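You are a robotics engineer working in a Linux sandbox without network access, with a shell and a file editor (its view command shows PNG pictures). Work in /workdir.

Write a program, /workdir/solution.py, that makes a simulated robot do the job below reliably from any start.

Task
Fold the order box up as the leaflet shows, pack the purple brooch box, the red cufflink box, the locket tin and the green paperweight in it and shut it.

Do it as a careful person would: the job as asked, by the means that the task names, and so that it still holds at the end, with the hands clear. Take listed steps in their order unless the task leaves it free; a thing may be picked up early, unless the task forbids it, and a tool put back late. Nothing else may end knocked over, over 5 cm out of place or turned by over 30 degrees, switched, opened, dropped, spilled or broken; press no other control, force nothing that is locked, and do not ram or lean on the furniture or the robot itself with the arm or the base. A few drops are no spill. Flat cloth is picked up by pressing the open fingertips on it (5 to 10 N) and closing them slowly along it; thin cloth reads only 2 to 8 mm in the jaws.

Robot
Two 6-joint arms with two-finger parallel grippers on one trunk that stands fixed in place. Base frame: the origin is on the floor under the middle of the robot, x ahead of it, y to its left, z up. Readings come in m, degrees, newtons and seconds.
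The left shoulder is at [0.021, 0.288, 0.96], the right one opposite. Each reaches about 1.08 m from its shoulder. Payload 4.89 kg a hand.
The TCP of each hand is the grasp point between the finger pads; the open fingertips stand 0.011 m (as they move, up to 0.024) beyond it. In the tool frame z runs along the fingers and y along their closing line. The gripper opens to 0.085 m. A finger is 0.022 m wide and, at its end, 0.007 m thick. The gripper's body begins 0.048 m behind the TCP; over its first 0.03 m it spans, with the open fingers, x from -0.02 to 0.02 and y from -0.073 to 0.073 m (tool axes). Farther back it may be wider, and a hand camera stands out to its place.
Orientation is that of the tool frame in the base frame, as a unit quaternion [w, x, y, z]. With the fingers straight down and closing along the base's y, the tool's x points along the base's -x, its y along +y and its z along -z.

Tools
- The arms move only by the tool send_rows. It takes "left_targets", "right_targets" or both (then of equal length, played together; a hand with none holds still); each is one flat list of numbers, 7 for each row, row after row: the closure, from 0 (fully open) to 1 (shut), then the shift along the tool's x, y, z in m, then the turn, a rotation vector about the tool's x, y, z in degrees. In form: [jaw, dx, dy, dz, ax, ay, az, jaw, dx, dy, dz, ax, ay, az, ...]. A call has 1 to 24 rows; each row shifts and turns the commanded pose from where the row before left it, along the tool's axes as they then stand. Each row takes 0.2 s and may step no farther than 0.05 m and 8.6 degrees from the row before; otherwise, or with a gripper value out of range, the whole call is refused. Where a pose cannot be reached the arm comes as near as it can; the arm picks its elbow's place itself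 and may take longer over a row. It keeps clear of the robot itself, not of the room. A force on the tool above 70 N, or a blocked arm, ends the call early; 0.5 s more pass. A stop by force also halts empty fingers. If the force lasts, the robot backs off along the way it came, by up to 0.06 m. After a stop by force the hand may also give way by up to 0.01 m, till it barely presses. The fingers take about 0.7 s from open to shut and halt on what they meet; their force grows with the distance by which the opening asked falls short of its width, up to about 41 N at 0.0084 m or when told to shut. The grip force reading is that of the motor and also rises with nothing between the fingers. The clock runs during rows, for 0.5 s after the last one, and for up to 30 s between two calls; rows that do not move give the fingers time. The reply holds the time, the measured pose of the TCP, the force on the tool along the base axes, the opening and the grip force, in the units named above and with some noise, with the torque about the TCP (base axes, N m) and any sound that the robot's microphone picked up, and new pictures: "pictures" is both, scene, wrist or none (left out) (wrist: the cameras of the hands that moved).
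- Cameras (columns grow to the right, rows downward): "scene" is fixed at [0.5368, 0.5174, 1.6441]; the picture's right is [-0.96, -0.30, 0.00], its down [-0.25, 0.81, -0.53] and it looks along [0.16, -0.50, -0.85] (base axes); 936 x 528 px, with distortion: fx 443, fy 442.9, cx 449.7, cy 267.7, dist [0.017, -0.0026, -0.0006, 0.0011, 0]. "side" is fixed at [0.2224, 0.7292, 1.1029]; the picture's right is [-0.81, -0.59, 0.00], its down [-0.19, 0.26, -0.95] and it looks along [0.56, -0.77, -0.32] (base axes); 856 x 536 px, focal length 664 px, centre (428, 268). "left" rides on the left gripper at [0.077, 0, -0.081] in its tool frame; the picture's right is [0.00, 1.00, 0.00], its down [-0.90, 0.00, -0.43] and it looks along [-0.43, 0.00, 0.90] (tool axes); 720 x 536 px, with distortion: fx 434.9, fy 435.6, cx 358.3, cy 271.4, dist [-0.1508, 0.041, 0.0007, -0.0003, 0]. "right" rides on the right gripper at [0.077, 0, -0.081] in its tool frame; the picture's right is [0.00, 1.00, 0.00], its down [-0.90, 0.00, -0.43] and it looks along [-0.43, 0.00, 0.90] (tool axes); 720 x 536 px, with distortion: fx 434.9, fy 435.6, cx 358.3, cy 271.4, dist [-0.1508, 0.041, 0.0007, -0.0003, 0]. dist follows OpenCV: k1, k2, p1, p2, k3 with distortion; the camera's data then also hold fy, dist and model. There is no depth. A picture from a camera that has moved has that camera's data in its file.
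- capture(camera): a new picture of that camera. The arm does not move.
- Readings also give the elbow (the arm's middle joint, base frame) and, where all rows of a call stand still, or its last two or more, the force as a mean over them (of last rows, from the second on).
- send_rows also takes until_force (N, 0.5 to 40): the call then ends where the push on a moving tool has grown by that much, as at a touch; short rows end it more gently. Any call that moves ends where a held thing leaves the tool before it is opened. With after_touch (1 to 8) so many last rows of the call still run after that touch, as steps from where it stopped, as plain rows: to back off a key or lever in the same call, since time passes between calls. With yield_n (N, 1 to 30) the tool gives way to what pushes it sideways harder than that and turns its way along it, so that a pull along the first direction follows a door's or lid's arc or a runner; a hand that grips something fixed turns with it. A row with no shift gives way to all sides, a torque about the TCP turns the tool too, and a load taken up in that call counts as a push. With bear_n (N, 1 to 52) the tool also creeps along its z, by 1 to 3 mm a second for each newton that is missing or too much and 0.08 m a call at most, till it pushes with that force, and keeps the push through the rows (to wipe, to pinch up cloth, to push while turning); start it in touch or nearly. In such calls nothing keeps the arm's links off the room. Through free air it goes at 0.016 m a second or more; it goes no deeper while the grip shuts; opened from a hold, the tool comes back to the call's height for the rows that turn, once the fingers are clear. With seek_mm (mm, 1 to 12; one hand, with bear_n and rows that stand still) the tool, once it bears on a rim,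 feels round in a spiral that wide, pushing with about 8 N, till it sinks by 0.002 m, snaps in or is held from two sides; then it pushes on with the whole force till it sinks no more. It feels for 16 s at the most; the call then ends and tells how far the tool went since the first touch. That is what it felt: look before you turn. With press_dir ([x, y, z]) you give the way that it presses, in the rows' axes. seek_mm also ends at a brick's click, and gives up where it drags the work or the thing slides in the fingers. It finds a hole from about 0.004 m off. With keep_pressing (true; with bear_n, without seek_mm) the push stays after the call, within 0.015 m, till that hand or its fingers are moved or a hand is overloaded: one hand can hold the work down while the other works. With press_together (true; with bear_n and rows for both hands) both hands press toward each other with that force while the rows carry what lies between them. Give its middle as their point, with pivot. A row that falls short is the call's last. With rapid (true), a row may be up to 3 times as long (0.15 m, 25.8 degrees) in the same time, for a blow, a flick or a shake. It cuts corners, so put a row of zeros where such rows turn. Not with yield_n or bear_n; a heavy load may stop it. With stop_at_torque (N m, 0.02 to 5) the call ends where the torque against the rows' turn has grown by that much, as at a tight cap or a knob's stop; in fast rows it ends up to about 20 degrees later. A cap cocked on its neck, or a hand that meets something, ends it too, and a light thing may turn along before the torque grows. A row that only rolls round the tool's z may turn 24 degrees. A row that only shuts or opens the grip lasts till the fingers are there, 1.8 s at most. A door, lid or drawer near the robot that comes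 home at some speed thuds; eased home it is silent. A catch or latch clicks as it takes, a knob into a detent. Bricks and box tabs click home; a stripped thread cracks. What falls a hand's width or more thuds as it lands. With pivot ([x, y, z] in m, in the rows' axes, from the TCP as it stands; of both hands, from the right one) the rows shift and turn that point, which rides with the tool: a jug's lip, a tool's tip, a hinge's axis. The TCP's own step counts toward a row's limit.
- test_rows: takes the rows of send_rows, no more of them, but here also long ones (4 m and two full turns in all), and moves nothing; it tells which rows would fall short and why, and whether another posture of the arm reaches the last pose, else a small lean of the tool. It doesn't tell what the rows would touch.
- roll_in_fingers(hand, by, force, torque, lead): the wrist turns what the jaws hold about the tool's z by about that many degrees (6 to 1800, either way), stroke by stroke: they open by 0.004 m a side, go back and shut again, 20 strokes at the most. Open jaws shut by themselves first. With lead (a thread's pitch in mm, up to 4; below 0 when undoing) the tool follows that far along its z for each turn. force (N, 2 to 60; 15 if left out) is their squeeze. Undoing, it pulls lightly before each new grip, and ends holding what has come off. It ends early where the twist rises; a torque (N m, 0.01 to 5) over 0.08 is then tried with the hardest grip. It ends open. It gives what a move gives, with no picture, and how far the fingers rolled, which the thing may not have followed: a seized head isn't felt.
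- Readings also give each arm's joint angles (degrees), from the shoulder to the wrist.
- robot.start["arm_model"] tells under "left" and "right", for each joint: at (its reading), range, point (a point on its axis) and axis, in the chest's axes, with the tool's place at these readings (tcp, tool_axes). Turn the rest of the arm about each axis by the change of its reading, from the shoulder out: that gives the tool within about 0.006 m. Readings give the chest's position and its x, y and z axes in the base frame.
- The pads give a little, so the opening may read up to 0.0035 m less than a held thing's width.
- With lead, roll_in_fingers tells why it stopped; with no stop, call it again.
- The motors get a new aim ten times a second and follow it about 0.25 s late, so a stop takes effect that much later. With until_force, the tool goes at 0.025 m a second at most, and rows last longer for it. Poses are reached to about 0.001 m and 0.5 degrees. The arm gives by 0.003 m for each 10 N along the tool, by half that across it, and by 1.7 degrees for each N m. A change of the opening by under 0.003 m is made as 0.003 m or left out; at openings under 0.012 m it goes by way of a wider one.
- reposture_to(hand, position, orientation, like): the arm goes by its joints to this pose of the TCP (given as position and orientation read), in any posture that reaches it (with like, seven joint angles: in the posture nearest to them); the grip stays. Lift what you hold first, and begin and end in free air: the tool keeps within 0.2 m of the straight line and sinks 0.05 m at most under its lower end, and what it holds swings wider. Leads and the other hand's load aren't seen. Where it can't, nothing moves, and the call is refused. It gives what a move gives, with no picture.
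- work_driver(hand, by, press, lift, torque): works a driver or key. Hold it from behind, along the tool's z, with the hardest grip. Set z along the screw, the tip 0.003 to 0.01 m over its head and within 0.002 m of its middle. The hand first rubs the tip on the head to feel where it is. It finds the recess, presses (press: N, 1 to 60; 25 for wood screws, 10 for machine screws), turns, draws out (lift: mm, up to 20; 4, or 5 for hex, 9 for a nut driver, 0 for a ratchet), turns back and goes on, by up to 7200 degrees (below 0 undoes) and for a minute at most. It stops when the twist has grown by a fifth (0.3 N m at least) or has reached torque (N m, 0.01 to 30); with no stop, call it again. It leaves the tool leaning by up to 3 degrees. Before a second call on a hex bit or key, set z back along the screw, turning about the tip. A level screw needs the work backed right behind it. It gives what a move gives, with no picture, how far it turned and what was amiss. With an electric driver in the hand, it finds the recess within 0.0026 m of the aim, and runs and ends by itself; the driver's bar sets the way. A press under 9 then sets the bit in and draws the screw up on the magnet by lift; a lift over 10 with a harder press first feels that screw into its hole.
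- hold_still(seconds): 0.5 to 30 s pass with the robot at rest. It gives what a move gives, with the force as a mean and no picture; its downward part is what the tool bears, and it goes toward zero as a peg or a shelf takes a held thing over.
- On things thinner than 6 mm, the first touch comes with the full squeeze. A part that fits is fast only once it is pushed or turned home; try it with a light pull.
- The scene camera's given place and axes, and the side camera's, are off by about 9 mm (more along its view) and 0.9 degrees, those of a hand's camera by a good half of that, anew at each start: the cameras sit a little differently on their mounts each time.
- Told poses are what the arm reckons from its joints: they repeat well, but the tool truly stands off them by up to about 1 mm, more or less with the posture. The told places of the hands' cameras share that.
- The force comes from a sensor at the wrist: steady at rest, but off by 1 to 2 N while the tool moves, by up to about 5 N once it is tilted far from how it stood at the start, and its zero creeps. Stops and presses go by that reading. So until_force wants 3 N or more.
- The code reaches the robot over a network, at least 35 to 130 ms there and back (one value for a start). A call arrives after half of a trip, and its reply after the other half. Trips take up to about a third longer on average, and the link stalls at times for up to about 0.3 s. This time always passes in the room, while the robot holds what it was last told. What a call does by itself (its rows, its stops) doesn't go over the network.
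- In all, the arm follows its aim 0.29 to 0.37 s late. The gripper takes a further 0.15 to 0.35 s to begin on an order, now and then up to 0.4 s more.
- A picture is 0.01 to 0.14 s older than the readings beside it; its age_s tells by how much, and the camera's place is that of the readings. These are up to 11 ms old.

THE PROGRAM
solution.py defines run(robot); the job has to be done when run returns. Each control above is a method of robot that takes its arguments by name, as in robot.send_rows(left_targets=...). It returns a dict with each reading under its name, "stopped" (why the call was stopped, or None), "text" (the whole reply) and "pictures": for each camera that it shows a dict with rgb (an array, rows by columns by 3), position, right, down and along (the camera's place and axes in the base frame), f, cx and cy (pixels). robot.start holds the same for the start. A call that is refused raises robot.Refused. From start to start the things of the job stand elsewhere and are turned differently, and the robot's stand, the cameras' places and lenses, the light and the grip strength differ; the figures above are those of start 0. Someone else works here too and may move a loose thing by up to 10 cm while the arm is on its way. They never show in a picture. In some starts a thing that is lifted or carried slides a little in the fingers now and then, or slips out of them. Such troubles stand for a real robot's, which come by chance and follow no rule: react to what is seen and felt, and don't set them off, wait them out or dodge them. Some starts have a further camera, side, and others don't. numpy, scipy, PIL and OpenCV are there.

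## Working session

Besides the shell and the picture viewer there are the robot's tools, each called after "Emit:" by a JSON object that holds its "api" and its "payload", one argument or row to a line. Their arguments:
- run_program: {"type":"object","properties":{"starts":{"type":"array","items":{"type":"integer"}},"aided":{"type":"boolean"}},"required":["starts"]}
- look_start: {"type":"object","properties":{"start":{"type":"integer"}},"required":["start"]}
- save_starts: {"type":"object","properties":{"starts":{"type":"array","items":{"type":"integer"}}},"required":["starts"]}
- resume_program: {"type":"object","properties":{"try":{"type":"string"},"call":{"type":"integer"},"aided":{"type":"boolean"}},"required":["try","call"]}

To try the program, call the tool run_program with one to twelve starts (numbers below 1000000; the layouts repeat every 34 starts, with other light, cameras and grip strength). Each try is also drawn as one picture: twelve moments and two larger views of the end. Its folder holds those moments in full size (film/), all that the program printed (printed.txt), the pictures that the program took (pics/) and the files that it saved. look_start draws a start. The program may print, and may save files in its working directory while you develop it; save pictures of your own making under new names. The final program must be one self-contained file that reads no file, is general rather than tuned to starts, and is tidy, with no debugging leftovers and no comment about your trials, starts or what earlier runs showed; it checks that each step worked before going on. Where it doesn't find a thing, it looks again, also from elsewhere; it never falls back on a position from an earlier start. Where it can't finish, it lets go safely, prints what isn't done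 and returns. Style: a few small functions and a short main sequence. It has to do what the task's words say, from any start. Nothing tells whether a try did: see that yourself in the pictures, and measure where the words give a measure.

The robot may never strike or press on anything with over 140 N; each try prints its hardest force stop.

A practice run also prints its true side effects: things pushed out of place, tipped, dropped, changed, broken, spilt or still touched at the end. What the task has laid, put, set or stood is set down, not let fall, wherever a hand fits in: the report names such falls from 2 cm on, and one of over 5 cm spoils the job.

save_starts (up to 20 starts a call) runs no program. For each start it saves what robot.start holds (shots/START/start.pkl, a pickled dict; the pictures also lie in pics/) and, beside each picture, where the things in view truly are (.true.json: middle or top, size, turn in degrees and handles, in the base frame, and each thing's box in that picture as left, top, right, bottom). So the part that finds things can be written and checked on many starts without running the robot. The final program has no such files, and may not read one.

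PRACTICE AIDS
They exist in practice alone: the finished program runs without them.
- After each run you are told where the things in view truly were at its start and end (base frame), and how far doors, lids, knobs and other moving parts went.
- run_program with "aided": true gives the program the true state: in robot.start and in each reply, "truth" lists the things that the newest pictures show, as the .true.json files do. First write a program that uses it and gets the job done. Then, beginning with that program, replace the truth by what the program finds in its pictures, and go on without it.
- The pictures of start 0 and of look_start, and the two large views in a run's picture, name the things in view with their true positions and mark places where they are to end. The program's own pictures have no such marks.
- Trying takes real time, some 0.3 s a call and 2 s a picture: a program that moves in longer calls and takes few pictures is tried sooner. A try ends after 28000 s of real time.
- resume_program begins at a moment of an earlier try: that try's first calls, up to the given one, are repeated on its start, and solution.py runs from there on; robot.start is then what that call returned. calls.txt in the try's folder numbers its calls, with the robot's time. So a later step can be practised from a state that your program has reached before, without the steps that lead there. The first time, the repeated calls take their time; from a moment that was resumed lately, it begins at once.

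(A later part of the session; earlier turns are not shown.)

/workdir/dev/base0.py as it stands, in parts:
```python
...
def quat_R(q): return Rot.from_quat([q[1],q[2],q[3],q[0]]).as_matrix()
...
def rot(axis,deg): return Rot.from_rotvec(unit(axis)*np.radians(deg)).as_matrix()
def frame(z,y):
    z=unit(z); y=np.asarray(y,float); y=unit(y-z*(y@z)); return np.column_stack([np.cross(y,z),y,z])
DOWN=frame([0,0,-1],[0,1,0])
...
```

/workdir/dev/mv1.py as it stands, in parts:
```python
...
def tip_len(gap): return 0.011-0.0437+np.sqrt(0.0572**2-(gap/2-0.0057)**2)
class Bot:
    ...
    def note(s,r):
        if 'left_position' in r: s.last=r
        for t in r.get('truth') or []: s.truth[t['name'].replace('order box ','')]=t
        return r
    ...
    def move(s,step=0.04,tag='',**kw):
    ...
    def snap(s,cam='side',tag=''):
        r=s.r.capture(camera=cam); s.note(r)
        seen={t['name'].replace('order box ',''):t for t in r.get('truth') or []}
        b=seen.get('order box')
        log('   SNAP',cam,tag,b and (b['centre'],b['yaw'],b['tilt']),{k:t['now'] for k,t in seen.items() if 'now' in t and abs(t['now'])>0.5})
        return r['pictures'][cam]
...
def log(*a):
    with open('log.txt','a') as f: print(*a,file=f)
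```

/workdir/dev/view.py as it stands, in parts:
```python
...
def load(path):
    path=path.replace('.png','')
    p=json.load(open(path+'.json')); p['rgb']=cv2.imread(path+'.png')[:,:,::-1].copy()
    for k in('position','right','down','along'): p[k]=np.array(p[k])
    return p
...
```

Emit:
{"api": "run_program", "payload": {
  "starts": [0],
  "aided": true
}}

```text
start 0: the program ran to its end; ended at 67 s after 51 calls; force stops 0; side effects: none; picture: runs/010_start0/film.png
truly, at the start (base frame, m): order box middle [0.765, 0.091, 0.741], turned 8.0 degrees; purple brooch box middle [0.797, -0.194, 0.762], turned -19.0 degrees; order box inside top [0.765, 0.092, 0.743], turned 8.0 degrees; red cufflink box middle [0.844, -0.312, 0.762], turned -29.0 degrees; locket tin middle [0.88, -0.229, 0.761], turned -23.0 degrees; green paperweight middle [0.762, -0.276, 0.762], turned -23.0 degrees; order box left back ear middle [0.631, 0.183, 0.741], turned to 0.0 degrees (shut 90.0, open 0.0); order box left side middle [0.647, 0.074, 0.741], turned to 0.0 degrees (shut 90.0, open 0.0); order box left lid wing middle [0.625, 0.293, 0.741], turned to 0.0 degrees (shut 90.0, open 0.0); order box back wall middle [0.749, 0.201, 0.741], turned to -0.0 degrees (shut 90.0, open 0.0); order box left front ear middle [0.663, -0.038, 0.741], turned to -0.0 degrees (shut 90.0, open 0.0); order box lid middle [0.734, 0.306, 0.741], turned to 0.0 degrees (shut 90.0, open 0.0); order box front wall middle [0.781, -0.019, 0.741], turned to -0.0 degrees (shut 90.0, open 0.0); order box wall top middle [0.785, -0.047, 0.741], turned to -0.0 degrees (shut 90.0, open 0.0); order box inner wall middle [0.789, -0.074, 0.741], turned to -0.0 degrees (shut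 90.0, open 0.0); order box right back ear middle [0.867, 0.217, 0.741], turned to 0.0 degrees (shut 90.0, open 0.0)
truly, at the end (base frame, m): order box middle [0.747, 0.107, 0.742], turned 7.0 degrees; purple brooch box middle [0.797, -0.194, 0.762], turned -19.0 degrees; order box inside top [0.747, 0.109, 0.743], turned 7.0 degrees; red cufflink box middle [0.844, -0.312, 0.762], turned -29.0 degrees; locket tin middle [0.88, -0.229, 0.761], turned -23.0 degrees; green paperweight middle [0.762, -0.276, 0.762], turned -23.0 degrees; order box right lid wing middle [0.828, 0.339, 0.742], turned to 0.2 degrees (shut 90.0, open 0.0); order box front wall middle [0.761, -0.003, 0.742], turned to 0.0 degrees (shut 90.0, open 0.0); order box wall top middle [0.764, -0.031, 0.742], turned to -0.0 degrees (shut 90.0, open 0.0); order box inner wall middle [0.768, -0.058, 0.742], turned to -0.0 degrees (shut 90.0, open 0.0); order box lid middle [0.72, 0.323, 0.741], turned to 0.0 degrees (shut 90.0, open 0.0); order box right back ear middle [0.851, 0.232, 0.745], turned to 0.1 degrees (shut 90.0, open 0.0); order box left front ear middle [0.643, -0.019, 0.742], turned to 0.0 degrees (shut 90.0, open 0.0); order box right front ear middle [0.879, 0.01, 0.745], turned to -0.0 degrees (shut 90.0, open 0.0); order box left side middle [0.629, 0.092, 0.742], turned to 0.1 degrees (shut 90.0, open 0.0); order box right side middle [0.865, 0.122, 0.745], turned to 9.2 degrees (shut 90.0, open 0.0)
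truly, parts that move: order box left back ear turns from 90 (shut) to 0 (open) degrees: 0 at the start, 0 to 0.1 on the way, 0.1 at the end; order box left side turns from 90 (shut) to 0 (open) degrees: 0 at the start, 0 to 0.1 on the way, 0.1 at the end; order box left lid wing turns from 90 (shut) to 0 (open) degrees: 0 at the start, 0 to 0 on the way, 0 at the end; order box back wall turns from 90 (shut) to 0 (open) degrees: -0 at the start, -0 to 0.1 on the way, -0 at the end; order box left front ear turns from 90 (shut) to 0 (open) degrees: -0 at the start, -0 to -0 on the way, 0 at the end; order box lid turns from 90 (shut) to 0 (open) degrees: 0 at the start, 0 to 0 on the way, 0 at the end; order box front wall turns from 90 (shut) to 0 (open) degrees: -0 at the start, -0 to -0 on the way, 0 at the end; order box wall top turns from 90 (shut) to 0 (open) degrees: -0 at the start, -0 to -0 on the way, -0 at the end
```

```bash
cd /workdir/runs; d=$(ls -d * | tail -1); echo $d; cut -c1-200 $d/log.txt
```

```text
010_start0
   2.4  left p [759.8 130.6 759.3] err [0.5 0.  0.2] ang 0.2 F [ 0.6 -0.3  0.6] gap 0.0852  
   3.8 touch left p [759.8 130.4 753.4] err [ 0.5 -0.2  7.3] ang 0.2 F [-0.3  0.3  2.1] gap 0.0852 stopped in row 1 (left hand): the force on the tool changed  
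   5.1 press left p [759.2 130.7 753.1] err [-0.1  0.1  1.7] ang 0.2 F [ 1.45 -0.15  4.15] gap 0.0856  
   7.1 drag left p [734.7 169.8 752.5] err [-0.3 -0.2  1.1] ang 0.5 F [ 1.9 -2.2  5.5] gap 0.086  
   8.4  left p [734.6 170.2 819.4] err [-0.4  0.2 -0.6] ang 0.4 F [ 0.1 -0.3 -0.2] gap 0.0  
   SNAP side dragged ([0.749, 0.108, 0.741], 6.0, 0) {}
  10.6  left p [905.4 160.6 771.1] err [-0.6  0.6 -1.1] ang 0.3 F [0.3 0.  0.6] gap 0.0  
  14.8  right p [755.3  83.3 770.8] err [0.3 0.4 0.4] ang 0.2 F [ 1.9  0.6 -2.2] gap 0.05  
  17.2  right p [756.3  83.5 765.6] err [ 1.3  0.6 -4.8] ang 1.1 F [-2.29 -1.13 24.45] gap 0.0528  
  19.5 z 3 left p [905.4 160.6 766.2] err [-0.6  0.6 -1. ] ang 0.3 F [0.32 0.07 0.56] gap 0.0  
  20.8 z 2 left p [905.4 160.6 766.1] err [-0.6  0.6 -0.1] ang 0.3 F [0.25 0.2  0.56] gap 0.0  
  22.2 z 1 left p [905.4 160.3 764.5] err [-0.6  0.3 -0.7] ang 0.3 F [ 0.27 -0.01  0.24] gap 0.0  
  23.6 z 0 left p [905.8 160.5 763.6] err [-0.2  0.5 -0.6] ang 0.3 F [ 0.21 -0.11  0.21] gap 0.0  
  24.9 z -1 left p [906.  160.5 763.5] err [0.  0.5 0.3] ang 0.3 F [-0.4  -0.63  1.88] gap 0.0  
  26.3 u 150 left p [898.3 161.  763.9] err [ 2.3  1.  -0.6] ang 0.6 F [ 8.63 -0.98  0.54] gap 0.0  
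  27.6 u 146 left p [897.4 161.5 765.2] err [5.4 1.5 0.7] ang 1.3 F [18.6  -0.15  0.  ] gap 0.0  
  29.0 u 144 left p [895.9 162.2 766. ] err [5.9 2.2 1.5] ang 1.3 F [20.88  0.75  0.32] gap 0.0  
  30.4 u 142 left p [895.  162.4 766.3] err [7.  2.4 1.8] ang 1.5 F [23.08  2.3   0.22] gap 0.0  
  31.7 u 140 left p [893.9 163.2 766.4] err [7.9 3.2 1.9] ang 1.7 F [25.27  3.06  1.17] gap 0.0  
  33.1 u 138 left p [892.4 164.  766.3] err [8.4 4.  1.8] ang 1.7 F [27.2   4.28  1.51] gap 0.0  
  34.5 up 2 left p [891.8 163.9 767.6] err [7.8 3.9 1.4] ang 1.7 F [26.83  4.42  0.45] gap 0.0  
   SNAP side  ([0.744, 0.108, 0.741], 7.0, 0) {'right side': 4.7}
  35.9 up 4 left p [891.2 164.3 769.5] err [7.4 4.3 1.3] ang 1.6 F [24.46  3.7   0.36] gap 0.0  
   SNAP side  ([0.744, 0.108, 0.741], 7.0, 0) {'right side': 7.2}
  37.4 up 6 left p [890.9 164.4 771.9] err [7.3 4.4 1.7] ang 1.6 F [23.68  3.8   0.29] gap 0.0  
  38.8 up 9 left p [890.  164.  775.2] err [6.8 4.  2. ] ang 1.6 F [22.67  3.98  0.57] gap 0.0  
   SNAP side  ([0.744, 0.107, 0.741], 7.0, 0) {'right side': 13.7}
  40.9 up 12 left p [889.1 164.1 778.1] err [6.6 4.1 1.9] ang 1.5 F [21.55  3.99  1.24] gap 0.0  
  42.3 up 16 left p [887.5 163.9 782.9] err [6.2 3.9 2.7] ang 1.4 F [20.11  4.27  2.64] gap 0.0  
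  43.7 up 20 left p [885.5 163.5 787.3] err [5.7 3.5 3.1] ang 1.3 F [18.82  4.16  4.11] gap 0.0  
   SNAP side  ([0.744, 0.107, 0.741], 7.0, 0) {'right side': 29.2}
  45.2  left p [910.5 160.4 843.7] err [-0.5  0.4 -0.5] ang 0.3 F [ 0.2 -0.2  0.2] gap 0.0  
   SNAP side out ([0.744, 0.107, 0.741], 7.0, 0) {'right side': 9.1}
  46.6  right p [753.3  43.3 836.6] err [ -1.7  25.4 -70.8] ang 0.8 F [ 1.9  0.5 -2.4] gap 0.0496 stopped in row 3 (right hand): the held thing left the tool; 
  51.7 over wing left p [848.9 354.7 766.4] err [-0.1 -0.3 -1.1] ang 0.2 F [ 0.39 -0.09  0.22] gap 0.0556  
  53.3 press left p [849.6 354.7 759.9] err [ 0.6 -0.3  8.4] ang 0.3 F [-2.31 -0.79 19.05] gap 0.0576  
  55.1 close left p [848.3 355.  761.7] err [3.2 0.  8.5] ang 0.6 F [ 4.28 -1.67 17.39] gap 0.05  
  56.8 close left p [845.  355.  762.7] err [2.4 0.  8.6] ang 0.6 F [ 3.08 -1.52 18.01] gap 0.0448  
   SNAP side  ([0.746, 0.107, 0.742], 7.0, 0) {'right side': 9.1}
  58.3 lean 3 left p [838.6 354.9 762.4] err [-1.7 -0.1  6. ] ang 0.7 F [-5.93 -0.85 17.76] gap 0.0452  
   SNAP side  ([0.746, 0.107, 0.742], 7.0, 0) {'right side': 9.1}
  59.7 lean 10 left p [836.9 355.3 759.7] err [-0.4  0.3  1. ] ang 0.4 F [-2.91 -0.65  8.48] gap 0.0452  
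   SNAP side  ([0.75, 0.108, 0.742], 6.0, 0) {}
  61.4 lean 20 left p [832.5 355.5 761.4] err [-0.1  0.5  0.1] ang 0.2 F [ 0.31 -1.17  4.08] gap 0.0448  
   SNAP side  ([0.75, 0.109, 0.742], 6.0, 0) {}
  63.0 lean 35 left p [824.9 355.2 764. ] err [0.1 0.2 0.4] ang 0.2 F [ 0.75 -1.44  4.73] gap 0.0448  
   SNAP side  ([0.749, 0.108, 0.742], 6.0, 0) {}
  64.7 lean 50 left p [818.9 355.3 770.6] err [2.1 0.3 6.8] ang 0.2 F [ 4.78 -3.65 17.96] gap 0.0424  
   SNAP side  ([0.749, 0.108, 0.742], 6.0, 0) {}
  67.2  left p [836.1 355.4 832.9] err [-0.3  0.4 -1.6] ang 0.3 F [-0.5 -1.7  0.7] gap 0.0604  
   SNAP side  ([0.747, 0.107, 0.742], 7.0, 0) {'right side': 9.2}
```

```bash
cd /workdir/dev; cat > tr.py <<'E'
PIV={'order box':(0,0),'left side':(-94.5,0),'right side':(94.5,0),'front wall':(0,-86.6),'back wall':(0,86.6)}
class Frame:
    def __init__(s,x,y,yaw): s.c=np.array([x,y,0.74]); s.yaw=yaw; s.B=rot(Z,yaw)
    def __call__(s,u,v,z): return s.c+s.B@np.array([u,v,z])/1000
    def inv(s,p): return s.B.T@(np.array(p)-s.c)*1000
def tlocate(b,cams=('scene',)):
    seen={}
    for cam in cams:
        r=b.r.capture(camera=cam); b.note(r)
        seen.update({t['name'].replace('order box ',''):t for t in r.get('truth') or []})
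    piv=dict(PIV); flat=lambda n:n in seen and abs(seen[n]['now'])<2
    if flat('back wall'):
        piv['lid']=(0,135.6)
        if flat('lid'): piv['lid flap']=(0,298.7)
    if flat('front wall'): piv['wall top']=(0,-135.5)
    A=[];Y=[]
    for n,(u,v) in piv.items():
        if n in seen:
            p=seen[n].get('pivot',seen[n]['centre']); A+=[[1,0,u/1e3,-v/1e3],[0,1,v/1e3,u/1e3]]; Y+=p[:2]
    for n,t in seen.items():
        if n in('back wall','lid','lid flap','front wall','wall top','inner wall'):
            a=np.array(t['axis'][:2]); sg=1 if n in('back wall','lid','lid flap') else -1
            A+=[[0,0,.1,0],[0,0,0,.1]]; Y+=list(sg*a*.1); break
    x,y,cs,sn=np.linalg.lstsq(np.array(A),np.array(Y),rcond=None)[0]
    f=Frame(x,y,np.degrees(np.arctan2(sn,cs)))
    log('   LOC %.4f %.4f %.1f'%(x,y,f.yaw),len(A)//2,{k:t['now'] for k,t in seen.items() if 'now' in t and abs(t['now'])>0.5})
    return f
E
cat > ex7.py <<'E'
def run(robot):
    b=Bot(robot)
    To=tip_len(0.085)
    b.move(left=[([0.6,0.3,0.9],DOWN,0.)])
    W=tlocate(b,('side',))
    def drag(W,G,depth,step,g=(0,40)):
        b.move(left=[(W(*g,80),W.B@DOWN,0.),(W(*g,8)+Z*To,W.B@DOWN)])
        b.move(left=[(W(*g,3-depth)+Z*To,W.B@DOWN)]*4,tag='press')
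        b.move(left=[(G(*g,3-depth)+Z*To,G.B@DOWN)]*3,step=step,tag='drag')
        for k in range(2): b.move(left=[(G(*g,50)+Z*To,G.B@DOWN)])
        log('goal',G.c,G.yaw)
        return tlocate(b,('side',))
    W=drag(W,Frame(0.765,0.14,8),7,0.008)
    W=drag(W,Frame(W.c[0],W.c[1],W.yaw-10),7,0.008)
    W=drag(W,Frame(W.c[0]-0.02,W.c[1],W.yaw),12,0.002)
    def Q(lean,gap,dz,w=-5):
        R=W.B@rot([0,1,0],-lean)@frame([0,0,-1],[1,0,0])
        return (W(90+w,225,3+dz)+R[:,1]*gap/2000-R[:,2]*tip_len(gap/1000),R,1-gap/85)
    b.move(left=[Q(-3,56,80),Q(-3,56,6)]+[Q(-3,56,6)]*3,tag='over wing')
    b.move(left=[Q(-3,56,-12)]*4,tag='press')
    b.move(left=[Q(-3,48,-12)]*5,tag='close')
    b.move(left=[Q(-3,42,-12)]*5,tag='close');b.snap('left')
    for a in (3,10,20,35,50):
        b.move(left=[Q(a,42,-12)]*3,tag='lean %d'%a);b.snap('left')
    b.move(left=[Q(50,60,0)]*4+[Q(30,60,60)]);b.snap()
E
cat base0.py mv1.py tr.py ex7.py > ../solution.py
```

```text
(no output)
```

Emit:
{"api": "run_program", "payload": {
  "starts": [0],
  "aided": true
}}

```text
start 0: the program ran to its end; ended at 46 s after 37 calls; force stops 0; side effects: none; picture: runs/011_start0/film.png
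truly, at the start (base frame, m): order box middle [0.765, 0.091, 0.741], turned 8.0 degrees; purple brooch box middle [0.797, -0.194, 0.762], turned -19.0 degrees; order box inside top [0.765, 0.092, 0.743], turned 8.0 degrees; red cufflink box middle [0.844, -0.312, 0.762], turned -29.0 degrees; locket tin middle [0.88, -0.229, 0.761], turned -23.0 degrees; green paperweight middle [0.762, -0.276, 0.762], turned -23.0 degrees; order box left back ear middle [0.631, 0.183, 0.741], turned to 0.0 degrees (shut 90.0, open 0.0); order box left side middle [0.647, 0.074, 0.741], turned to 0.0 degrees (shut 90.0, open 0.0); order box left lid wing middle [0.625, 0.293, 0.741], turned to 0.0 degrees (shut 90.0, open 0.0); order box back wall middle [0.749, 0.201, 0.741], turned to -0.0 degrees (shut 90.0, open 0.0); order box left front ear middle [0.663, -0.038, 0.741], turned to -0.0 degrees (shut 90.0, open 0.0); order box lid middle [0.734, 0.306, 0.741], turned to 0.0 degrees (shut 90.0, open 0.0); order box front wall middle [0.781, -0.019, 0.741], turned to -0.0 degrees (shut 90.0, open 0.0); order box wall top middle [0.785, -0.047, 0.741], turned to -0.0 degrees (shut 90.0, open 0.0); order box inner wall middle [0.789, -0.074, 0.741], turned to -0.0 degrees (shut 90.0, open 0.0); order box right back ear middle [0.867, 0.217, 0.741], turned to 0.0 degrees (shut 90.0, open 0.0)
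truly, at the end (base frame, m): order box middle [0.747, 0.119, 0.742], turned 8.0 degrees; purple brooch box middle [0.797, -0.194, 0.762], turned -19.0 degrees; order box inside top [0.747, 0.12, 0.743], turned 8.0 degrees; red cufflink box middle [0.844, -0.312, 0.762], turned -29.0 degrees; locket tin middle [0.88, -0.229, 0.761], turned -23.0 degrees; green paperweight middle [0.762, -0.276, 0.762], turned -23.0 degrees; order box right lid wing middle [0.824, 0.352, 0.745], turned to 9.9 degrees (shut 90.0, open 0.0); order box lid middle [0.717, 0.334, 0.741], turned to 0.1 degrees (shut 90.0, open 0.0); order box right back ear middle [0.849, 0.245, 0.742], turned to 0.2 degrees (shut 90.0, open 0.0); order box lid flap middle [0.703, 0.434, 0.742], turned to 0.4 degrees (shut 90.0, open 0.0); order box back wall middle [0.732, 0.229, 0.742], turned to -0.1 degrees (shut 90.0, open 0.0); order box left lid wing middle [0.608, 0.322, 0.742], turned to 0.0 degrees (shut 90.0, open 0.0); order box right side middle [0.865, 0.135, 0.742], turned to 0.2 degrees (shut 90.0, open 0.0); order box left back ear middle [0.614, 0.212, 0.742], turned to 0.1 degrees (shut 90.0, open 0.0); order box left side middle [0.629, 0.102, 0.742], turned to 0.1 degrees (shut 90.0, open 0.0); order box right front ear middle [0.881, 0.024, 0.742], turned to 0.0 degrees (shut 90.0, open 0.0)
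truly, parts that move: order box left back ear turns from 90 (shut) to 0 (open) degrees: 0 at the start, 0 to 0.1 on the way, 0.1 at the end; order box left side turns from 90 (shut) to 0 (open) degrees: 0 at the start, 0 to 0.1 on the way, 0.1 at the end; order box left lid wing turns from 90 (shut) to 0 (open) degrees: 0 at the start, 0 to 0 on the way, 0 at the end; order box back wall turns from 90 (shut) to 0 (open) degrees: -0 at the start, -0.1 to 0.1 on the way, -0.1 at the end; order box left front ear turns from 90 (shut) to 0 (open) degrees: -0 at the start, -0 to -0 on the way, 0 at the end; order box lid turns from 90 (shut) to 0 (open) degrees: 0 at the start, -0.1 to 0.1 on the way, 0.1 at the end; order box front wall turns from 90 (shut) to 0 (open) degrees: -0 at the start, -0 to 0.1 on the way, 0 at the end; order box wall top turns from 90 (shut) to 0 (open) degrees: -0 at the start, -0 to -0 on the way, -0 at the end
```

```bash
cd /workdir/runs; d=$(ls -d * | tail -1); echo $d; cut -c1-200 $d/log.txt
```

```text
011_start0
   1.8  left p [599.9 300.4 899.5] err [-0.1  0.4 -0.5] ang 0.3 F [-0.2 -0.2  0.1] gap 0.0852  
   LOC 0.7647 0.0908 8.2 7 {}
   4.5  left p [759.  130.2 759.1] err [-0.  -0.2  0. ] ang 0.2 F [0.5 0.2 0. ] gap 0.0852  
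   6.3 press left p [759.2 130.  753. ] err [ 0.2 -0.4  5.9] ang 0.1 F [-3.41  0.59 11.04] gap 0.0856  
   8.9 drag left p [760.7 177.7 752.5] err [ 1.3 -1.9  5.4] ang 0.7 F [-1.43 -4.9  10.81] gap 0.0864  
   9.9  left p [759.6 179.7 800.4] err [ 0.2  0.1 -0.7] ang 0.2 F [ 0.5 -0.3 -0.3] gap 0.0852 stopped in row 2 (left hand): the held thing left the tool;  
  10.9  left p [759.7 179.8 800.7] err [ 0.3  0.2 -0.4] ang 0.2 F [ 0.5 -0.3 -0.1] gap 0.0852  
goal [0.765 0.14  0.74 ] 8
   LOC 0.7676 0.1220 7.9 8 {}
  12.3  left p [762.2 161.4 759.2] err [ 0.1 -0.2  0.1] ang 0.3 F [0.1 0.1 0.3] gap 0.0852  
  13.9 press left p [762.4 161.3 752.8] err [ 0.3 -0.3  5.7] ang 0.3 F [-3.78  0.69 12.95] gap 0.0856  
  15.5 drag left p [769.3 161.2 752.4] err [ 0.2 -0.8  5.3] ang 0.6 F [-2.16 -1.22 12.34] gap 0.0864  
  16.6  left p [768.8 162.1 800. ] err [-0.3  0.1 -1.1] ang 0.1 F [ 0.   0.2 -0.2] gap 0.0852  
  17.6  left p [769.  162.  800.2] err [-0.1  0.  -0.9] ang 0.1 F [-0.05 -0.01 -0.3 ] gap 0.0852  
goal [0.76757338 0.12198586 0.74      ] -2.1495371803262993
   LOC 0.7676 0.1220 7.9 8 {}
  19.2  left p [762.2 161.6 759.3] err [ 0.1 -0.   0.2] ang 0.2 F [ 0.4 -0.1  0. ] gap 0.0852  
  20.8 press left p [762.3 161.6 752.7] err [ 0.2 -0.  10.6] ang 0.4 F [-3.91  1.4  21.67] gap 0.0856  
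  24.0 drag left p [746.1 162.5 750.9] err [4.  0.9 8.8] ang 0.6 F [ 7.93  1.09 17.43] gap 0.088  
  25.1  left p [741.5 162.4 799.7] err [-0.6  0.8 -1.4] ang 0.2 F [ 0.2 -0.2 -0.3] gap 0.0852 stopped in row 2 (left hand): the held thing left the tool;  
  26.0  left p [741.6 161.1 801. ] err [-0.5 -0.5 -0.1] ang 0.2 F [ 0.2 -0.6 -0.4] gap 0.0852  
goal [0.74757338 0.12198586 0.74      ] 7.850462819673701
   LOC 0.7517 0.1193 7.9 8 {}
  30.3 over wing left p [833.2 357.6 767.7] err [-0.5 -0.2  0.2] ang 0.3 F [ 0.61 -0.27 -0.1 ] gap 0.0564  
  31.9 press left p [834.2 357.8 760. ] err [ 0.5 -0.  10.5] ang 0.3 F [-3.17  0.18 19.56] gap 0.0584  
  33.6 close left p [831.6 357.2 761.7] err [ 1.8 -0.1 10.5] ang 0.4 F [ 0.29 -0.35 20.36] gap 0.0496  
  35.4 close left p [830.1 357.1 762.5] err [ 3.2  0.2 10.2] ang 0.4 F [ 6.85 -0.05 18.24] gap 0.0452  
   SNAP left  ([0.753, 0.12, 0.742], 8.0, 0) {}
  36.9 lean 3 left p [827.4 357.  764.9] err [ 2.8  0.5 10.4] ang 0.2 F [ 8.03  0.69 19.21] gap 0.0448  
   SNAP left  ([0.752, 0.12, 0.742], 8.0, 0) {'right lid wing': 6.7}
  38.3 lean 10 left p [824.7 356.5 767.5] err [ 3.1  0.4 10.8] ang 0.4 F [ 6.73  0.34 19.64] gap 0.0444  
   SNAP left  ([0.752, 0.12, 0.742], 8.0, 0) {'right lid wing': 14.5}
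  40.0 lean 20 left p [819.  355.6 770.6] err [ 2.1  0.1 11.4] ang 0.2 F [ 5.14 -0.41 20.73] gap 0.0448  
   SNAP left  ([0.752, 0.12, 0.742], 8.0, 0) {'right lid wing': 26.3}
  41.8 lean 35 left p [808.2 354.1 763.2] err [-1.1 -0.3  1.8] ang 0.3 F [-2.97 -1.65  9.02] gap 0.0432 stopped in row 4 (left hand): the held thing left the tool;  
   SNAP left  ([0.752, 0.119, 0.742], 8.0, 0) {'right lid wing': 9.9}
  43.4 lean 50 left p [803.6 353.6 770.4] err [2.3 0.3 8.9] ang 0.2 F [ 3.73 -2.32 19.68] gap 0.0408  
   SNAP left  ([0.752, 0.119, 0.742], 8.0, 0) {'right lid wing': 9.9}
  45.7  left p [821.8 355.7 834.8] err [ 0.6 -0.4  0.3] ang 0.1 F [ 0.1 -1.8  0.6] gap 0.06  
   SNAP side  ([0.747, 0.119, 0.742], 8.0, 0) {'right lid wing': 9.9}
```

```bash
cd /workdir/dev; python3 - <<'E'
import pickle,numpy as np
S=pickle.load(open('/workdir/shots/0/start.pkl','rb'))
print(S.keys())
for h in('left','right'):
    m=S['arm_model'][h]; print(h,m['range'],m['at'],np.round(m['point'],3).tolist(),m['tcp'])
print(S['text'][:1500])
E
cat ../runs/011_start0/calls.txt | head -12 | cut -c1-250
```

```text
dict_keys(['stopped', 'text', 'clock', 'left_position', 'left_orientation', 'left_force', 'left_ft_torque', 'left_finger_gap', 'left_grip_force', 'left_joint angles', 'left_elbow', 'right_position', 'right_orientation', 'right_force', 'right_ft_torque', 'right_finger_gap', 'right_grip_force', 'right_joint angles', 'right_elbow', 'chest position', 'chest axes', 'pictures', 'arm_model'])
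left [[-170.0, 170.0], [-95.0, 112.0], [0.0, 0.0], [2.0, 164.0], [-66.0, 273.0], [-170.0, 170.0], [-175.0, 175.0]] [16.25, 16.61, 0.0, 94.04, 110.59, 89.94, 16.25] [[0.06, 0.42, 0.0], [0.021, 0.288, 0.0], [0.021, 0.288, 0.0], [0.175, 0.379, 0.407], [0.527, 0.277, 0.269], [0.491, 0.155, 0.269], [0.587, 0.127, 0.169]] [0.587, 0.1265, 0.0269]
right [[-170.0, 170.0], [-95.0, 112.0], [0.0, 0.0], [2.0, 164.0], [-66.0, 273.0], [-170.0, 170.0], [-175.0, 175.0]] [-11.71, 5.0, 0.0, 99.34, 104.37, 90.0, -11.72] [[0.06, -0.42, 0.0], [0.088, -0.285, 0.0], [0.088, -0.285, 0.0], [0.098, -0.421, 0.423], [0.47, -0.498, 0.326], [0.495, -0.373, 0.326], [0.593, -0.394, 0.226]] [0.5934, -0.3937, 0.0843]
clock: 0.0
left_position: [0.5871, 0.1265, 0.9869]
left_orientation: [-0.001, 0.0, 1.0, 0.0]
left_force: [0.0, 0.0, 0.0]
left_ft_torque: [0.0, 0.0, 0.0]
left_finger_gap: 0.0852
left_grip_force: 0.1
left_joint angles: [16.3, 16.6, 0.0, 94.0, 110.6, 89.9, 16.2]
left_elbow: [0.1751, 0.3792, 1.3671]
right_position: [0.5934, -0.3936, 1.0442]
right_orientation: [0.0, 0.0, 1.0, 0.0]
right_force: [0.0, 0.0, 0.0]
right_ft_torque: [0.0, 0.0, 0.0]
right_finger_gap: 0.0852
right_grip_force: 0.1
right_joint angles: [-11.7, 5.0, 0.0, 99.3, 104.4, 90.0, -11.7]
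right_elbow: [0.098, -0.4208, 1.3829]
chest position: [0.0002, 0.0, 0.9601]
chest axes: [[1.0, 0.0, 0.0], [0.0, 1.0, 0.0], [0.0, 0.0, 1.0]]
1 1.8 s send_rows
2 1.9 s capture
3 4.5 s send_rows
4 6.3 s send_rows
5 8.9 s send_rows
6 9.9 s send_rows
7 10.9 s send_rows
8 10.9 s capture
9 12.3 s send_rows
10 13.9 s send_rows
11 15.5 s send_rows
12 16.6 s send_rows
```

```bash
cd /workdir/dev; cat > mv2.py <<'E'
HANDS=('left','right')
Z=np.array([0,0,1.])
def tip_len(gap): return -0.0327+np.sqrt(0.0572**2-(gap/2000-0.0057)**2)
def log(*a):
    with open('log.txt','a') as f: print(*a,file=f)
class Frame:
    def __init__(s,x,y,yaw): s.c=np.array([x,y,0.74]); s.yaw=yaw; s.B=rot(Z,yaw)
    def __call__(s,u,v,z): return s.c+s.B@np.array([u,v,z])/1000
    def inv(s,p): return s.B.T@(np.array(p)-s.c)*1000
    def tool(s,psi=0,lean=0,toward=-90):
        t=np.radians(toward)
        return s.B@rot([-np.sin(t),np.cos(t),0],lean)@rot(Z,psi)@DOWN
    def tip(s,u,v,z,R,gap=0): return (s(u,v,z)-R[:,2]*tip_len(gap),R,gap)
class Bot:
    def __init__(s,robot):
        s.r=robot; s.last=robot.start; s.W=Frame(0,0,0)
        if 'left_position' not in s.last: s.last=robot.hold_still(seconds=0.5)
        s.cmd={h:s.pose(h) for h in HANDS}
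        s.gap={h:float(np.clip(s.last[h+'_finger_gap']*1000,0,85)) for h in HANDS}
        for h in HANDS:
            if s.gap[h]<3: s.gap[h]=0.
    def note(s,r):
        if 'left_position' in r: s.last=r
        return r
    def pose(s,h): return np.array(s.last[h+'_position']),quat_R(s.last[h+'_orientation'])
    def tip(s,h):
        p,R=s.pose(h); return p+R[:,2]*tip_len(min(85,s.last[h+'_finger_gap']*1000))
    def force(s,h): return np.array(s.last.get(h+'_mean force',s.last[h+'_force']))
    def steps(s,h,way,step):
        p0,R0=s.cmd[h]; out=[]
        for w in way:
            p,R,gap=w[:3]; st=(w[3] if len(w)>3 else step)/1000
            rv=Rot.from_matrix(R0.T@R).as_rotvec()
            n=int(max(1,np.ceil(np.linalg.norm(p-p0)/st-1e-6),np.ceil(np.degrees(np.linalg.norm(rv))/8.4)))
            out+=[(p0+(p-p0)*(i+1)/n,R0@Rot.from_rotvec(rv*(i+1)/n).as_matrix(),gap) for i in range(n)]
            p0,R0=p,R
        return out
    def move(s,step=45,tag='',**kw):
        for attempt in range(1):
            ways={h:s.steps(h,kw.pop(h),step) for h in HANDS if h in kw}
        n=max(map(len,ways.values()))
        for h in ways: ways[h]+=ways[h][-1:]*(n-len(ways[h]))
        i=0; tries=0
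        while i<n:
            rows={}
            for h in ways:
                rows[h]=[]
                for p,R,gap in ways[h][i:i+24]:
                    p0,R0=s.cmd[h]
                    rows[h]+=[1-gap/85,*(R0.T@(p-p0)),*Rot.from_matrix(R0.T@R).as_rotvec(degrees=True)]
                    s.cmd[h]=(p,R); s.gap[h]=gap
            s.note(s.r.send_rows(**{h+'_targets':[float(x) for x in rows[h]] for h in rows},pictures='none',**kw))
            stop=s.last['stopped']
            if stop or 'bear_n' in kw:
                for h in ways: s.cmd[h]=s.pose(h)
            if stop and 'left the tool' in stop and tries<3:
                tries+=1; k=i+int(re.search(r'row (\d+)',stop).group(1))-1
                ways={h:s.steps(h,ways[h][k:],49) for h in ways}; n=max(map(len,ways.values())); i=0
                for h in ways: ways[h]+=ways[h][-1:]*(n-len(ways[h]))
                continue
            if stop: break
            i+=24
        for h in ways:
            p,R=s.pose(h)
            log('%6.1f'%s.last['clock'],tag,h[0],'tip',np.round(s.W.inv(s.tip(h)),1),'err',np.round(s.W.B.T@(p-ways[h][-1][0])*1000,1),'a%.1f'%np.degrees(Rot.from_matrix(R.T@ways[h][-1][1]).magnitude()),'F',np.round(s.W.B.T@s.force(h),1),'g%.1f'%(1000*s.last[h+'_finger_gap']),(stop or '')[:70],s.extra())
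        return s.last
    def extra(s):
        known=('clock','left_','right_','chest','left joints','right joints','stopped')
        return ' | '.join(l for l in s.last['text'].split('\n') if not l.startswith(known))[:300]
    def wait(s,sec):
        s.note(s.r.hold_still(seconds=sec))
    def look(s,cam='side',tag=''):
        r=s.r.capture(camera=cam); s.note(r)
        seen={t['name'].replace('order box ',''):t for t in r.get('truth') or []}
        b=seen.get('order box')
        short=lambda k:''.join(w[0] for w in k.split())
        log('   SNAP',cam,tag,b and (np.round(s.W.inv(b['centre']),0).tolist(),round(b['yaw']-s.W.yaw,1),b['tilt']),' '.join('%s=%.0f'%(short(k),t['now']) for k,t in sorted(seen.items()) if 'now' in t and abs(t['now'])>0.7))
        return seen
PIV={'order box':(0,0),'left side':(-94.5,0),'right side':(94.5,0),'front wall':(0,-86.6),'back wall':(0,86.6)}
def tlocate(b,cams=('side',)):
    seen={}
    for cam in cams: seen.update(b.look(cam))
    piv=dict(PIV); flat=lambda n:n in seen and abs(seen[n]['now'])<2
    if flat('back wall'):
        piv['lid']=(0,135.6)
        if flat('lid'): piv['lid flap']=(0,298.7)
    if flat('front wall'): piv['wall top']=(0,-135.5)
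    A=[];Y=[]
    for n,(u,v) in piv.items():
        if n in seen:
            p=seen[n].get('pivot',seen[n]['centre']); A+=[[1,0,u/1e3,-v/1e3],[0,1,v/1e3,u/1e3]]; Y+=p[:2]
    for n,t in seen.items():
        if n in('back wall','lid','lid flap','front wall','wall top','inner wall'):
            a=np.array(t['axis'][:2]); sg=1 if n in('back wall','lid','lid flap') else -1
            A+=[[0,0,.1,0],[0,0,0,.1]]; Y+=list(sg*a*.1); break
    x,y,cs,sn=np.linalg.lstsq(np.array(A),np.array(Y),rcond=None)[0]
    b.W=Frame(x,y,np.degrees(np.arctan2(sn,cs))); b.seen=seen
    log('   LOC %.4f %.4f %.1f'%(x,y,b.W.yaw),len(A)//2)
    return b.W
import re
E
cat > st.py <<'E'
def rise(b,h,z):
    p,R=b.cmd[h]; return (np.r_[p[:2],max(p[2],0.74+z/1000)],R,b.gap[h])
def hold(b,h,u,v,R,gap=50,z=3,force=40):
    W=b.W; low=11*abs(R[2,0])
    b.move(**{h:[rise(b,h,110),W.tip(u,v,100,R,gap),W.tip(u,v,z+low+5,R,gap)]})
    b.move(**{h:[W.tip(u,v,z+low+5,R,gap)]*7},bear_n=force,keep_pressing=True,press_dir=list(R.T@-Z),tag='hold')
def release(b,h,du=0,dv=0,z=120):
    p,R,g=rise(b,h,z)
    b.move(**{h:[(p,R,g),(p+b.W.B@[du/1e3,dv/1e3,0],R,g)]},tag='release')
def fold(b,hinge,out,L,top,R,secs=0,r=36,push=8):
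    W=b.W; hinge=np.array(hinge,float); out=np.array(out,float); h='left'
    P=lambda w,z,*st:W.tip(*(hinge+out*(w+11)),z+1.5,R)+st
    def A(a,*st):
        a=np.radians(a); return P(r*np.cos(a)+1.5*np.sin(a),r*np.sin(a)-1.5*np.cos(a),*st)
    b.move(left=[rise(b,h,110),P(L+9,90),P(L+9,8),P(L+9,-1.5,5),P(L+9,-1.5)],tag='beside')
    f0=b.force(h)
    b.move(left=[P(L-12,-2.5)],until_force=8,step=4,tag='edge')
    e=(W.inv(b.tip(h))[:2]-hinge)@out-11
    log('edge at',e,'expected',L)
    hinge=hinge+out*(e+0.5-L)
    way=[P(L-push,-3,3),P(L-push,-3)]
    for a,d in((8,1),(16,1),(24,0.8),(32,0.5)):
        a=np.radians(a); way.append(P(L*np.cos(a)-push*d,L*np.sin(a)-3,4))
    way+=[P(L*0.64,L*0.55,5),A(90,6),A(90),A(90),A(90)]
    b.move(left=way,tag='up')
    log('push',(W.B.T@(b.force(h)-f0))[:2]@out)
    b.move(left=[A(a,6) for a in np.linspace(90,top,int((top-90)/12)+2)[1:]]+[A(top)]*2,tag='over')
    if secs: b.wait(secs)
    if DEBUG: b.look(tag='over')
    b.move(left=[A(a,15) for a in np.linspace(top,90,4)[1:]]+[P(8,L+15,20),P(8,90)],tag='back')
def ear(b,su,sv,top=170,secs=0):
    W=b.W; R=W.tool(0)
    def E(a,r=42,z=7,*st):
        a=np.radians(a); e=np.array([-np.sin(a),np.cos(a)]); n=np.array([np.cos(a),np.sin(a)])
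        p=np.array([94.5,83.2])+e*r+n*(1.5+11*abs(n[0])+7*abs(n[1]))
        return W.tip(su*p[0],sv*p[1],z,R)+st
    b.move(left=[rise(b,'left',110),W.tip(su*135,sv*122,90,R),W.tip(su*135,sv*122,7,R)],tag='ear')
    b.move(left=[E(a,38,7,8) for a in np.linspace(0,top,14)]+[E(top,38)]*2,tag='swept')
    if secs: b.wait(secs)
    if DEBUG: b.look(tag='swept')
    b.move(left=[E(a,38,7,20) for a in np.linspace(top,100,4)[1:]]+[E(80,38,7,20),E(80,38,90)],tag='back')
def carry(b,G):
    W=b.W; K=lambda F,z,gap,u=-94.5:F.tip(u,20,z,F.tool(90),gap)
    b.move(left=[rise(b,'left',110),K(W,90,50,-100),K(W,18,50,-100),K(W,18,0),K(W,18,0),K(W,18,0),K(W,18,0)],tag='pinch')
    b.move(left=[K(G,18,0)],step=12,tag='carry')
    b.W=G
    b.move(left=[K(G,18,45)]*4+[K(G,90,45,-98)],tag='let go')
def s_near(b):
    hold(b,'right',0,-20,b.W.tool(90,25))
    fold(b,(-94.5,0),(-1,0),49.5,133,b.W.tool(0),secs=8)
    release(b,'right',0,-100)
def s_carry(b):
    carry(b,Frame(0.735,0.16,0))
def s_far(b):
    hold(b,'right',0,-20,b.W.tool(90,25))
    fold(b,(94.5,0),(1,0),49.5,133,b.W.tool(0),secs=8)
    b.look()
    ear(b,1,1,secs=2); ear(b,-1,1,secs=2)
    release(b,'right')
def s_ears(b):
    hold(b,'right',-35,-168,b.W.tool(90,20),gap=60)
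    ear(b,1,-1,secs=2)
    hold(b,'right',35,-168,b.W.tool(90,20),gap=60)
    ear(b,-1,-1,secs=2)
    release(b,'right',0,-60)
DEBUG=True
E
cat > mk.sh <<'E'
#!/bin/bash
# usage: mk.sh stage...
cd /workdir/dev
cat base0.py mv2.py st.py > ../solution.py
cat >> ../solution.py <<X
def run(robot):
    b=Bot(robot)
    for name in "$*".split():
        log('=====',name); tlocate(b,('side','scene')); globals()['s_'+name](b)
    tlocate(b,('side','scene'))
X
E
chmod +x mk.sh; ./mk.sh near carry far ears
cat > lg <<'E'
#!/bin/bash
cd /workdir/runs; d=$(ls -d * | tail -1); echo $d; sed -E 's/ +/ /g; s/\[ /[/g; s/ \]/]/g' $d/log.txt | grep -E "${1:-.}" | cut -c1-${2:-170}; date
E
chmod +x lg
```

```text
(no output)
```

Emit:
{"api": "run_program", "payload": {
  "starts": [0],
  "aided": true
}}

```text
start 0: the program ran to its end; ended at 146 s after 68 calls; force stops 0; side effects: none; picture: runs/012_start0/film.png
truly, at the start (base frame, m): order box middle [0.765, 0.091, 0.741], turned 8.0 degrees; purple brooch box middle [0.797, -0.194, 0.762], turned -19.0 degrees; order box inside top [0.765, 0.092, 0.743], turned 8.0 degrees; red cufflink box middle [0.844, -0.312, 0.762], turned -29.0 degrees; locket tin middle [0.88, -0.229, 0.761], turned -23.0 degrees; green paperweight middle [0.762, -0.276, 0.762], turned -23.0 degrees; order box left back ear middle [0.631, 0.183, 0.741], turned to 0.0 degrees (shut 90.0, open 0.0); order box left side middle [0.647, 0.074, 0.741], turned to 0.0 degrees (shut 90.0, open 0.0); order box left lid wing middle [0.625, 0.293, 0.741], turned to 0.0 degrees (shut 90.0, open 0.0); order box back wall middle [0.749, 0.201, 0.741], turned to -0.0 degrees (shut 90.0, open 0.0); order box left front ear middle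 [0.663, -0.038, 0.741], turned to -0.0 degrees (shut 90.0, open 0.0); order box lid middle [0.734, 0.306, 0.741], turned to 0.0 degrees (shut 90.0, open 0.0); order box front wall middle [0.781, -0.019, 0.741], turned to -0.0 degrees (shut 90.0, open 0.0); order box wall top middle [0.785, -0.047, 0.741], turned to -0.0 degrees (shut 90.0, open 0.0); order box inner wall middle [0.789, -0.074, 0.741], turned to -0.0 degrees (shut 90.0, open 0.0); order box right back ear middle [0.867, 0.217, 0.741], turned to 0.0 degrees (shut 90.0, open 0.0)
truly, at the end (base frame, m): order box middle [0.769, 0.091, 0.742], turned 8.0 degrees; purple brooch box middle [0.797, -0.194, 0.762], turned -19.0 degrees; order box inside top [0.769, 0.093, 0.743], turned 8.0 degrees; red cufflink box middle [0.844, -0.312, 0.762], turned -29.0 degrees; locket tin middle [0.88, -0.229, 0.761], turned -23.0 degrees; green paperweight middle [0.762, -0.276, 0.762], turned -23.0 degrees; order box inner wall middle [0.793, -0.074, 0.741], turned to 0.1 degrees (shut 90.0, open 0.0); order box wall top middle [0.789, -0.047, 0.742], turned to -0.1 degrees (shut 90.0, open 0.0); brown project board middle [0.821, -0.253, 0.746], turned -23.0 degrees; order box front wall middle [0.785, -0.019, 0.742], turned to -0.0 degrees (shut 90.0, open 0.0); order box right front ear middle [0.903, -0.003, 0.742], turned to 0.0 degrees (shut 90.0, open 0.0); order box left front ear middle [0.668, -0.037, 0.744], turned to 0.0 degrees (shut 90.0, open 0.0); box leaflet middle [1.108, -0.211, 0.873], turned -91.0 degrees; order box right side middle [0.887, 0.108, 0.742], turned to 0.0 degrees (shut 90.0, open 0.0); order box left side middle [0.652, 0.074, 0.744], turned to 4.9 degrees (shut 90.0, open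 0.0); order box left back ear middle [0.636, 0.184, 0.744], turned to 0.0 degrees (shut 90.0, open 0.0)
truly, parts that move: order box left back ear turns from 90 (shut) to 0 (open) degrees: 0 at the start, 0 to 0 on the way, 0 at the end; order box left side turns from 90 (shut) to 0 (open) degrees: 0 at the start, 0 to 4.9 on the way, 4.9 at the end; order box left lid wing turns from 90 (shut) to 0 (open) degrees: 0 at the start, 0 to 0 on the way, 0 at the end; order box back wall turns from 90 (shut) to 0 (open) degrees: -0 at the start, -0 to 0.1 on the way, 0 at the end; order box left front ear turns from 90 (shut) to 0 (open) degrees: -0 at the start, -0 to -0 on the way, 0 at the end; order box lid turns from 90 (shut) to 0 (open) degrees: 0 at the start, 0 to 0 on the way, -0 at the end; order box front wall turns from 90 (shut) to 0 (open) degrees: -0 at the start, -0.1 to -0 on the way, -0 at the end; order box wall top turns from 90 (shut) to 0 (open) degrees: -0 at the start, -0.1 to -0 on the way, -0.1 at the end
```

```bash
/workdir/dev/lg
```

```text
012_start0
===== near
 SNAP side ([765.0, 91.0, 1.0], 8.0, 0) 
 SNAP scene ([765.0, 91.0, 1.0], 8.0, 0) 
 LOC 0.7648 0.0909 8.2 7
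 4.0 r tip [-0.8 -19.6 12.4] err [-0.8 0.4 -0.3] a0.3 F [1.5 -0.6 -0.4] g50.0 
 6.2 hold r tip [0.9 -20.1 7.] err [1. -0. -6.3] a0.7 F [-3.8 -1.4 24.8] g53.2 
 9.9 beside l tip [-164. 0.2 0.6] err [-0. 0.2 0.6] a0.1 F [-0. -0.2 0.2] g0.0 
 11.6 edge l tip [-153.9 -0. -1.] err [-10.7 -0.1 -0.] a0.4 F [0. -0.6 0.4] g0.0 stopped in row 6 (left hand): the force on the tool changed by as much 
edge at 48.38739325321035 expected 49.5
 16.9 up l tip [-1.066e+02 1.000e-01 3.830e+01] err [-0.4 0.2 0.8] a0.5 F [-0.3 -0.3 0.2] g0.0 
push 0.24760665367575166
 19.7 over l tip [-81.6 0.1 30.2] err [-0.3 0.2 1.3] a0.5 F [0.2 -0.2 0.1] g0.0 
 SNAP side over ([3.0, -0.0, 1.0], np.float64(-0.2), 0) ls=5
 30.4 back l tip [-113.3 0.4 91.8] err [-0.6 0.5 0.3] a0.5 F [-0.3 -0.4 0.1] g0.0 
 33.3 release r tip [0.5 -119.9 101.6] err [-0.4 -0.1 0.6] a0.2 F [1. -0.5 -0.9] g50.4 
===== carry
 SNAP side ([3.0, -0.0, 1.0], np.float64(-0.2), 0) ls=5
 SNAP scene ([3.0, -0.0, 1.0], np.float64(-0.2), 0) ls=5
 LOC 0.7682 0.0910 8.0 7
 38.8 pinch l tip [-94.2 20.1 18.4] err [0.2 0. 0.4] a0.4 F [0.1 -0.1 0.] g0.0 
 41.1 carry l tip [-114. 105.1 17.7] err [-0.1 -0.7 -0.3] a0.5 F [0.1 -0.2 0.1] g0.0 
 43.1 let go l tip [-98.8 19.9 90.5] err [-1. -0.1 0.4] a0.6 F [0. -0.2 -0.3] g45.2 
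===== far
 SNAP side ([33.0, -69.0, 1.0], 8.0, 0) ls=5
 SNAP scene ([33.0, -69.0, 1.0], 8.0, 0) ls=5
 LOC 0.7681 0.0910 8.0 7
 45.3 r tip [-0.1 -20.1 13.4] err [-0. -0.2 0.7] a0.3 F [0.6 0.1 -0.9] g50.4 
 47.5 hold r tip [1.1 -19.8 7.1] err [1.2 0.3 -6.2] a0.8 F [-2.9 -1.3 25.] g53.2 
 50.6 beside l tip [158.2 1. 95.7] err [-6.1 1.1 95.7] a1.0 F [-0.4 0.1 0.] g0.0 left hand out of reach, approached as far as the arm can: row 11 (row 11: joint 3 at its 
 53.5 edge l tip [137.9 1.1 92.6] err [-5.4 1.2 93.6] a0.9 F [0.4 -0.1 0.] g0.0 
edge at 32.3651463517931 expected 49.5
 60.1 up l tip [85.5 0.2 130.6] err [-5.1 0.3 93.1] a0.9 F [0.4 -0.5 0.1] g0.0 
push 0.7929325047816222
 62.8 over l tip [60.1 -0.4 121.7] err [-5.5 -0.3 92.8] a0.9 F [0.5 -0.3 0.3] g0.0 
 SNAP side over ([1.0, -0.0, 1.0], np.float64(-0.0), 0) ls=5
 73.5 back l tip [91.2 0.7 184.8] err [-5.9 0.8 93.3] a0.9 F [0.2 -0.2 0.] g0.0 
 SNAP side ([1.0, -0.0, 1.0], np.float64(-0.0), 0) ls=5
 75.5 ear l tip [128. 123. 100.4] err [-7.2 1.2 93.4] a0.9 F [0.1 -0.8 0.2] g0.0 
 82.8 swept l tip [68.7 47.8 99.7] err [-6.1 -0.2 92.7] a0.9 F [0.2 -0.2 0.1] g0.0 
 SNAP side swept ([1.0, -0.0, 1.0], np.float64(-0.0), 0) ls=5
 87.5 back l tip [51. 100.3 182.] err [-8.1 0.4 92.] a0.9 F [-0.1 -0.5 0.3] g0.0 
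 89.8 ear l tip [-142.2 118.6 97.9] err [-7.4 -3.3 90.9] a0.9 F [0.8 -0.4 0.5] g0.0 
 97.2 swept l tip [-79.8 45.3 98.] err [-5.5 -2.7 91.] a0.9 F [0.3 -0.4 0.] g0.0 
 SNAP side swept ([1.0, -0.0, 1.0], np.float64(-0.0), 0) ls=5
 101.8 back l tip [-66.4 97.5 181.2] err [-7.7 -2.3 91.2] a0.9 F [0.2 -0.5 0.] g0.0 
 104.2 release r tip [1. -19.3 100.6] err [-0.2 0.2 -0.4] a0.4 F [1.5 -1.3 -0.5] g50.4 
===== ears
 SNAP side ([1.0, -0.0, 1.0], np.float64(-0.0), 0) ls=5
 SNAP scene ([1.0, -0.0, 1.0], np.float64(-0.0), 0) ls=5
 LOC 0.7689 0.0910 8.0 7
 106.6 r tip [-35.8 -168.2 11.6] err [-0.7 -0.1 -0.2] a0.3 F [1.6 -1.2 0.4] g60.4 
 108.8 hold r tip [-34.5 -168. 5.9] err [0.7 0.4 -6.8] a0.8 F [-3.8 -0.3 25.6] g64.0 
 111.5 ear l tip [88.9 -75.9 182.9] err [-46.3 46.3 175.9] a1.0 F [-0.3 -0.2 -0.1] g0.0 left hand out of reach, approached as far as the arm can: row 7 (row 7: joint 3 at
 118.8 swept l tip [27.3 -2.4 182.] err [-47.6 45.9 175.] a1.1 F [-0.1 -0.6 0.3] g0.0 
 SNAP side swept ([0.0, -0.0, 2.0], np.float64(-0.0), 0) ls=5
 123.4 back l tip [11.2 -54.2 265.] err [-48. 46. 175.] a1.2 F [0. -0.5 0.1] g0.0 
 126.2 r tip [35.2 -167.7 12.1] err [0.2 0.3 0.2] a0.2 F [0.9 -0.8 -0.8] g60.4 
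 128.4 hold r tip [36.1 -167.7 6.] err [1.3 0.6 -6.7] a0.6 F [-3.3 -0.4 24.8] g64.0 
 130.8 ear l tip [-181.6 -79.4 180.] err [-47. 42.7 173.] a1.1 F [0.1 -0.6 0.] g0.0 
 138.2 swept l tip [-121.7 -3.9 179.4] err [-47.5 44.4 172.4] a1.1 F [0.5 -0.6 0.2] g0.0 
 SNAP side swept ([0.0, -0.0, 2.0], np.float64(-0.0), 0) ls=5
 142.8 back l tip [-106.8 -55.3 263.5] err [-48.3 44.9 173.5] a1.2 F [-0.2 -0.5 0.2] g0.0 
 145.4 release r tip [35.7 -227.9 101.7] err [-0.4 -0.5 -0.5] a0.2 F [1.1 0.2 -0.7] g60.4 
 SNAP side ([0.0, -0.0, 2.0], np.float64(-0.0), 0) ls=5
 SNAP scene ([0.0, -0.0, 2.0], np.float64(-0.0), 0) ls=5
 LOC 0.7694 0.0912 8.2 6
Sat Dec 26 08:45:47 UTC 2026
```

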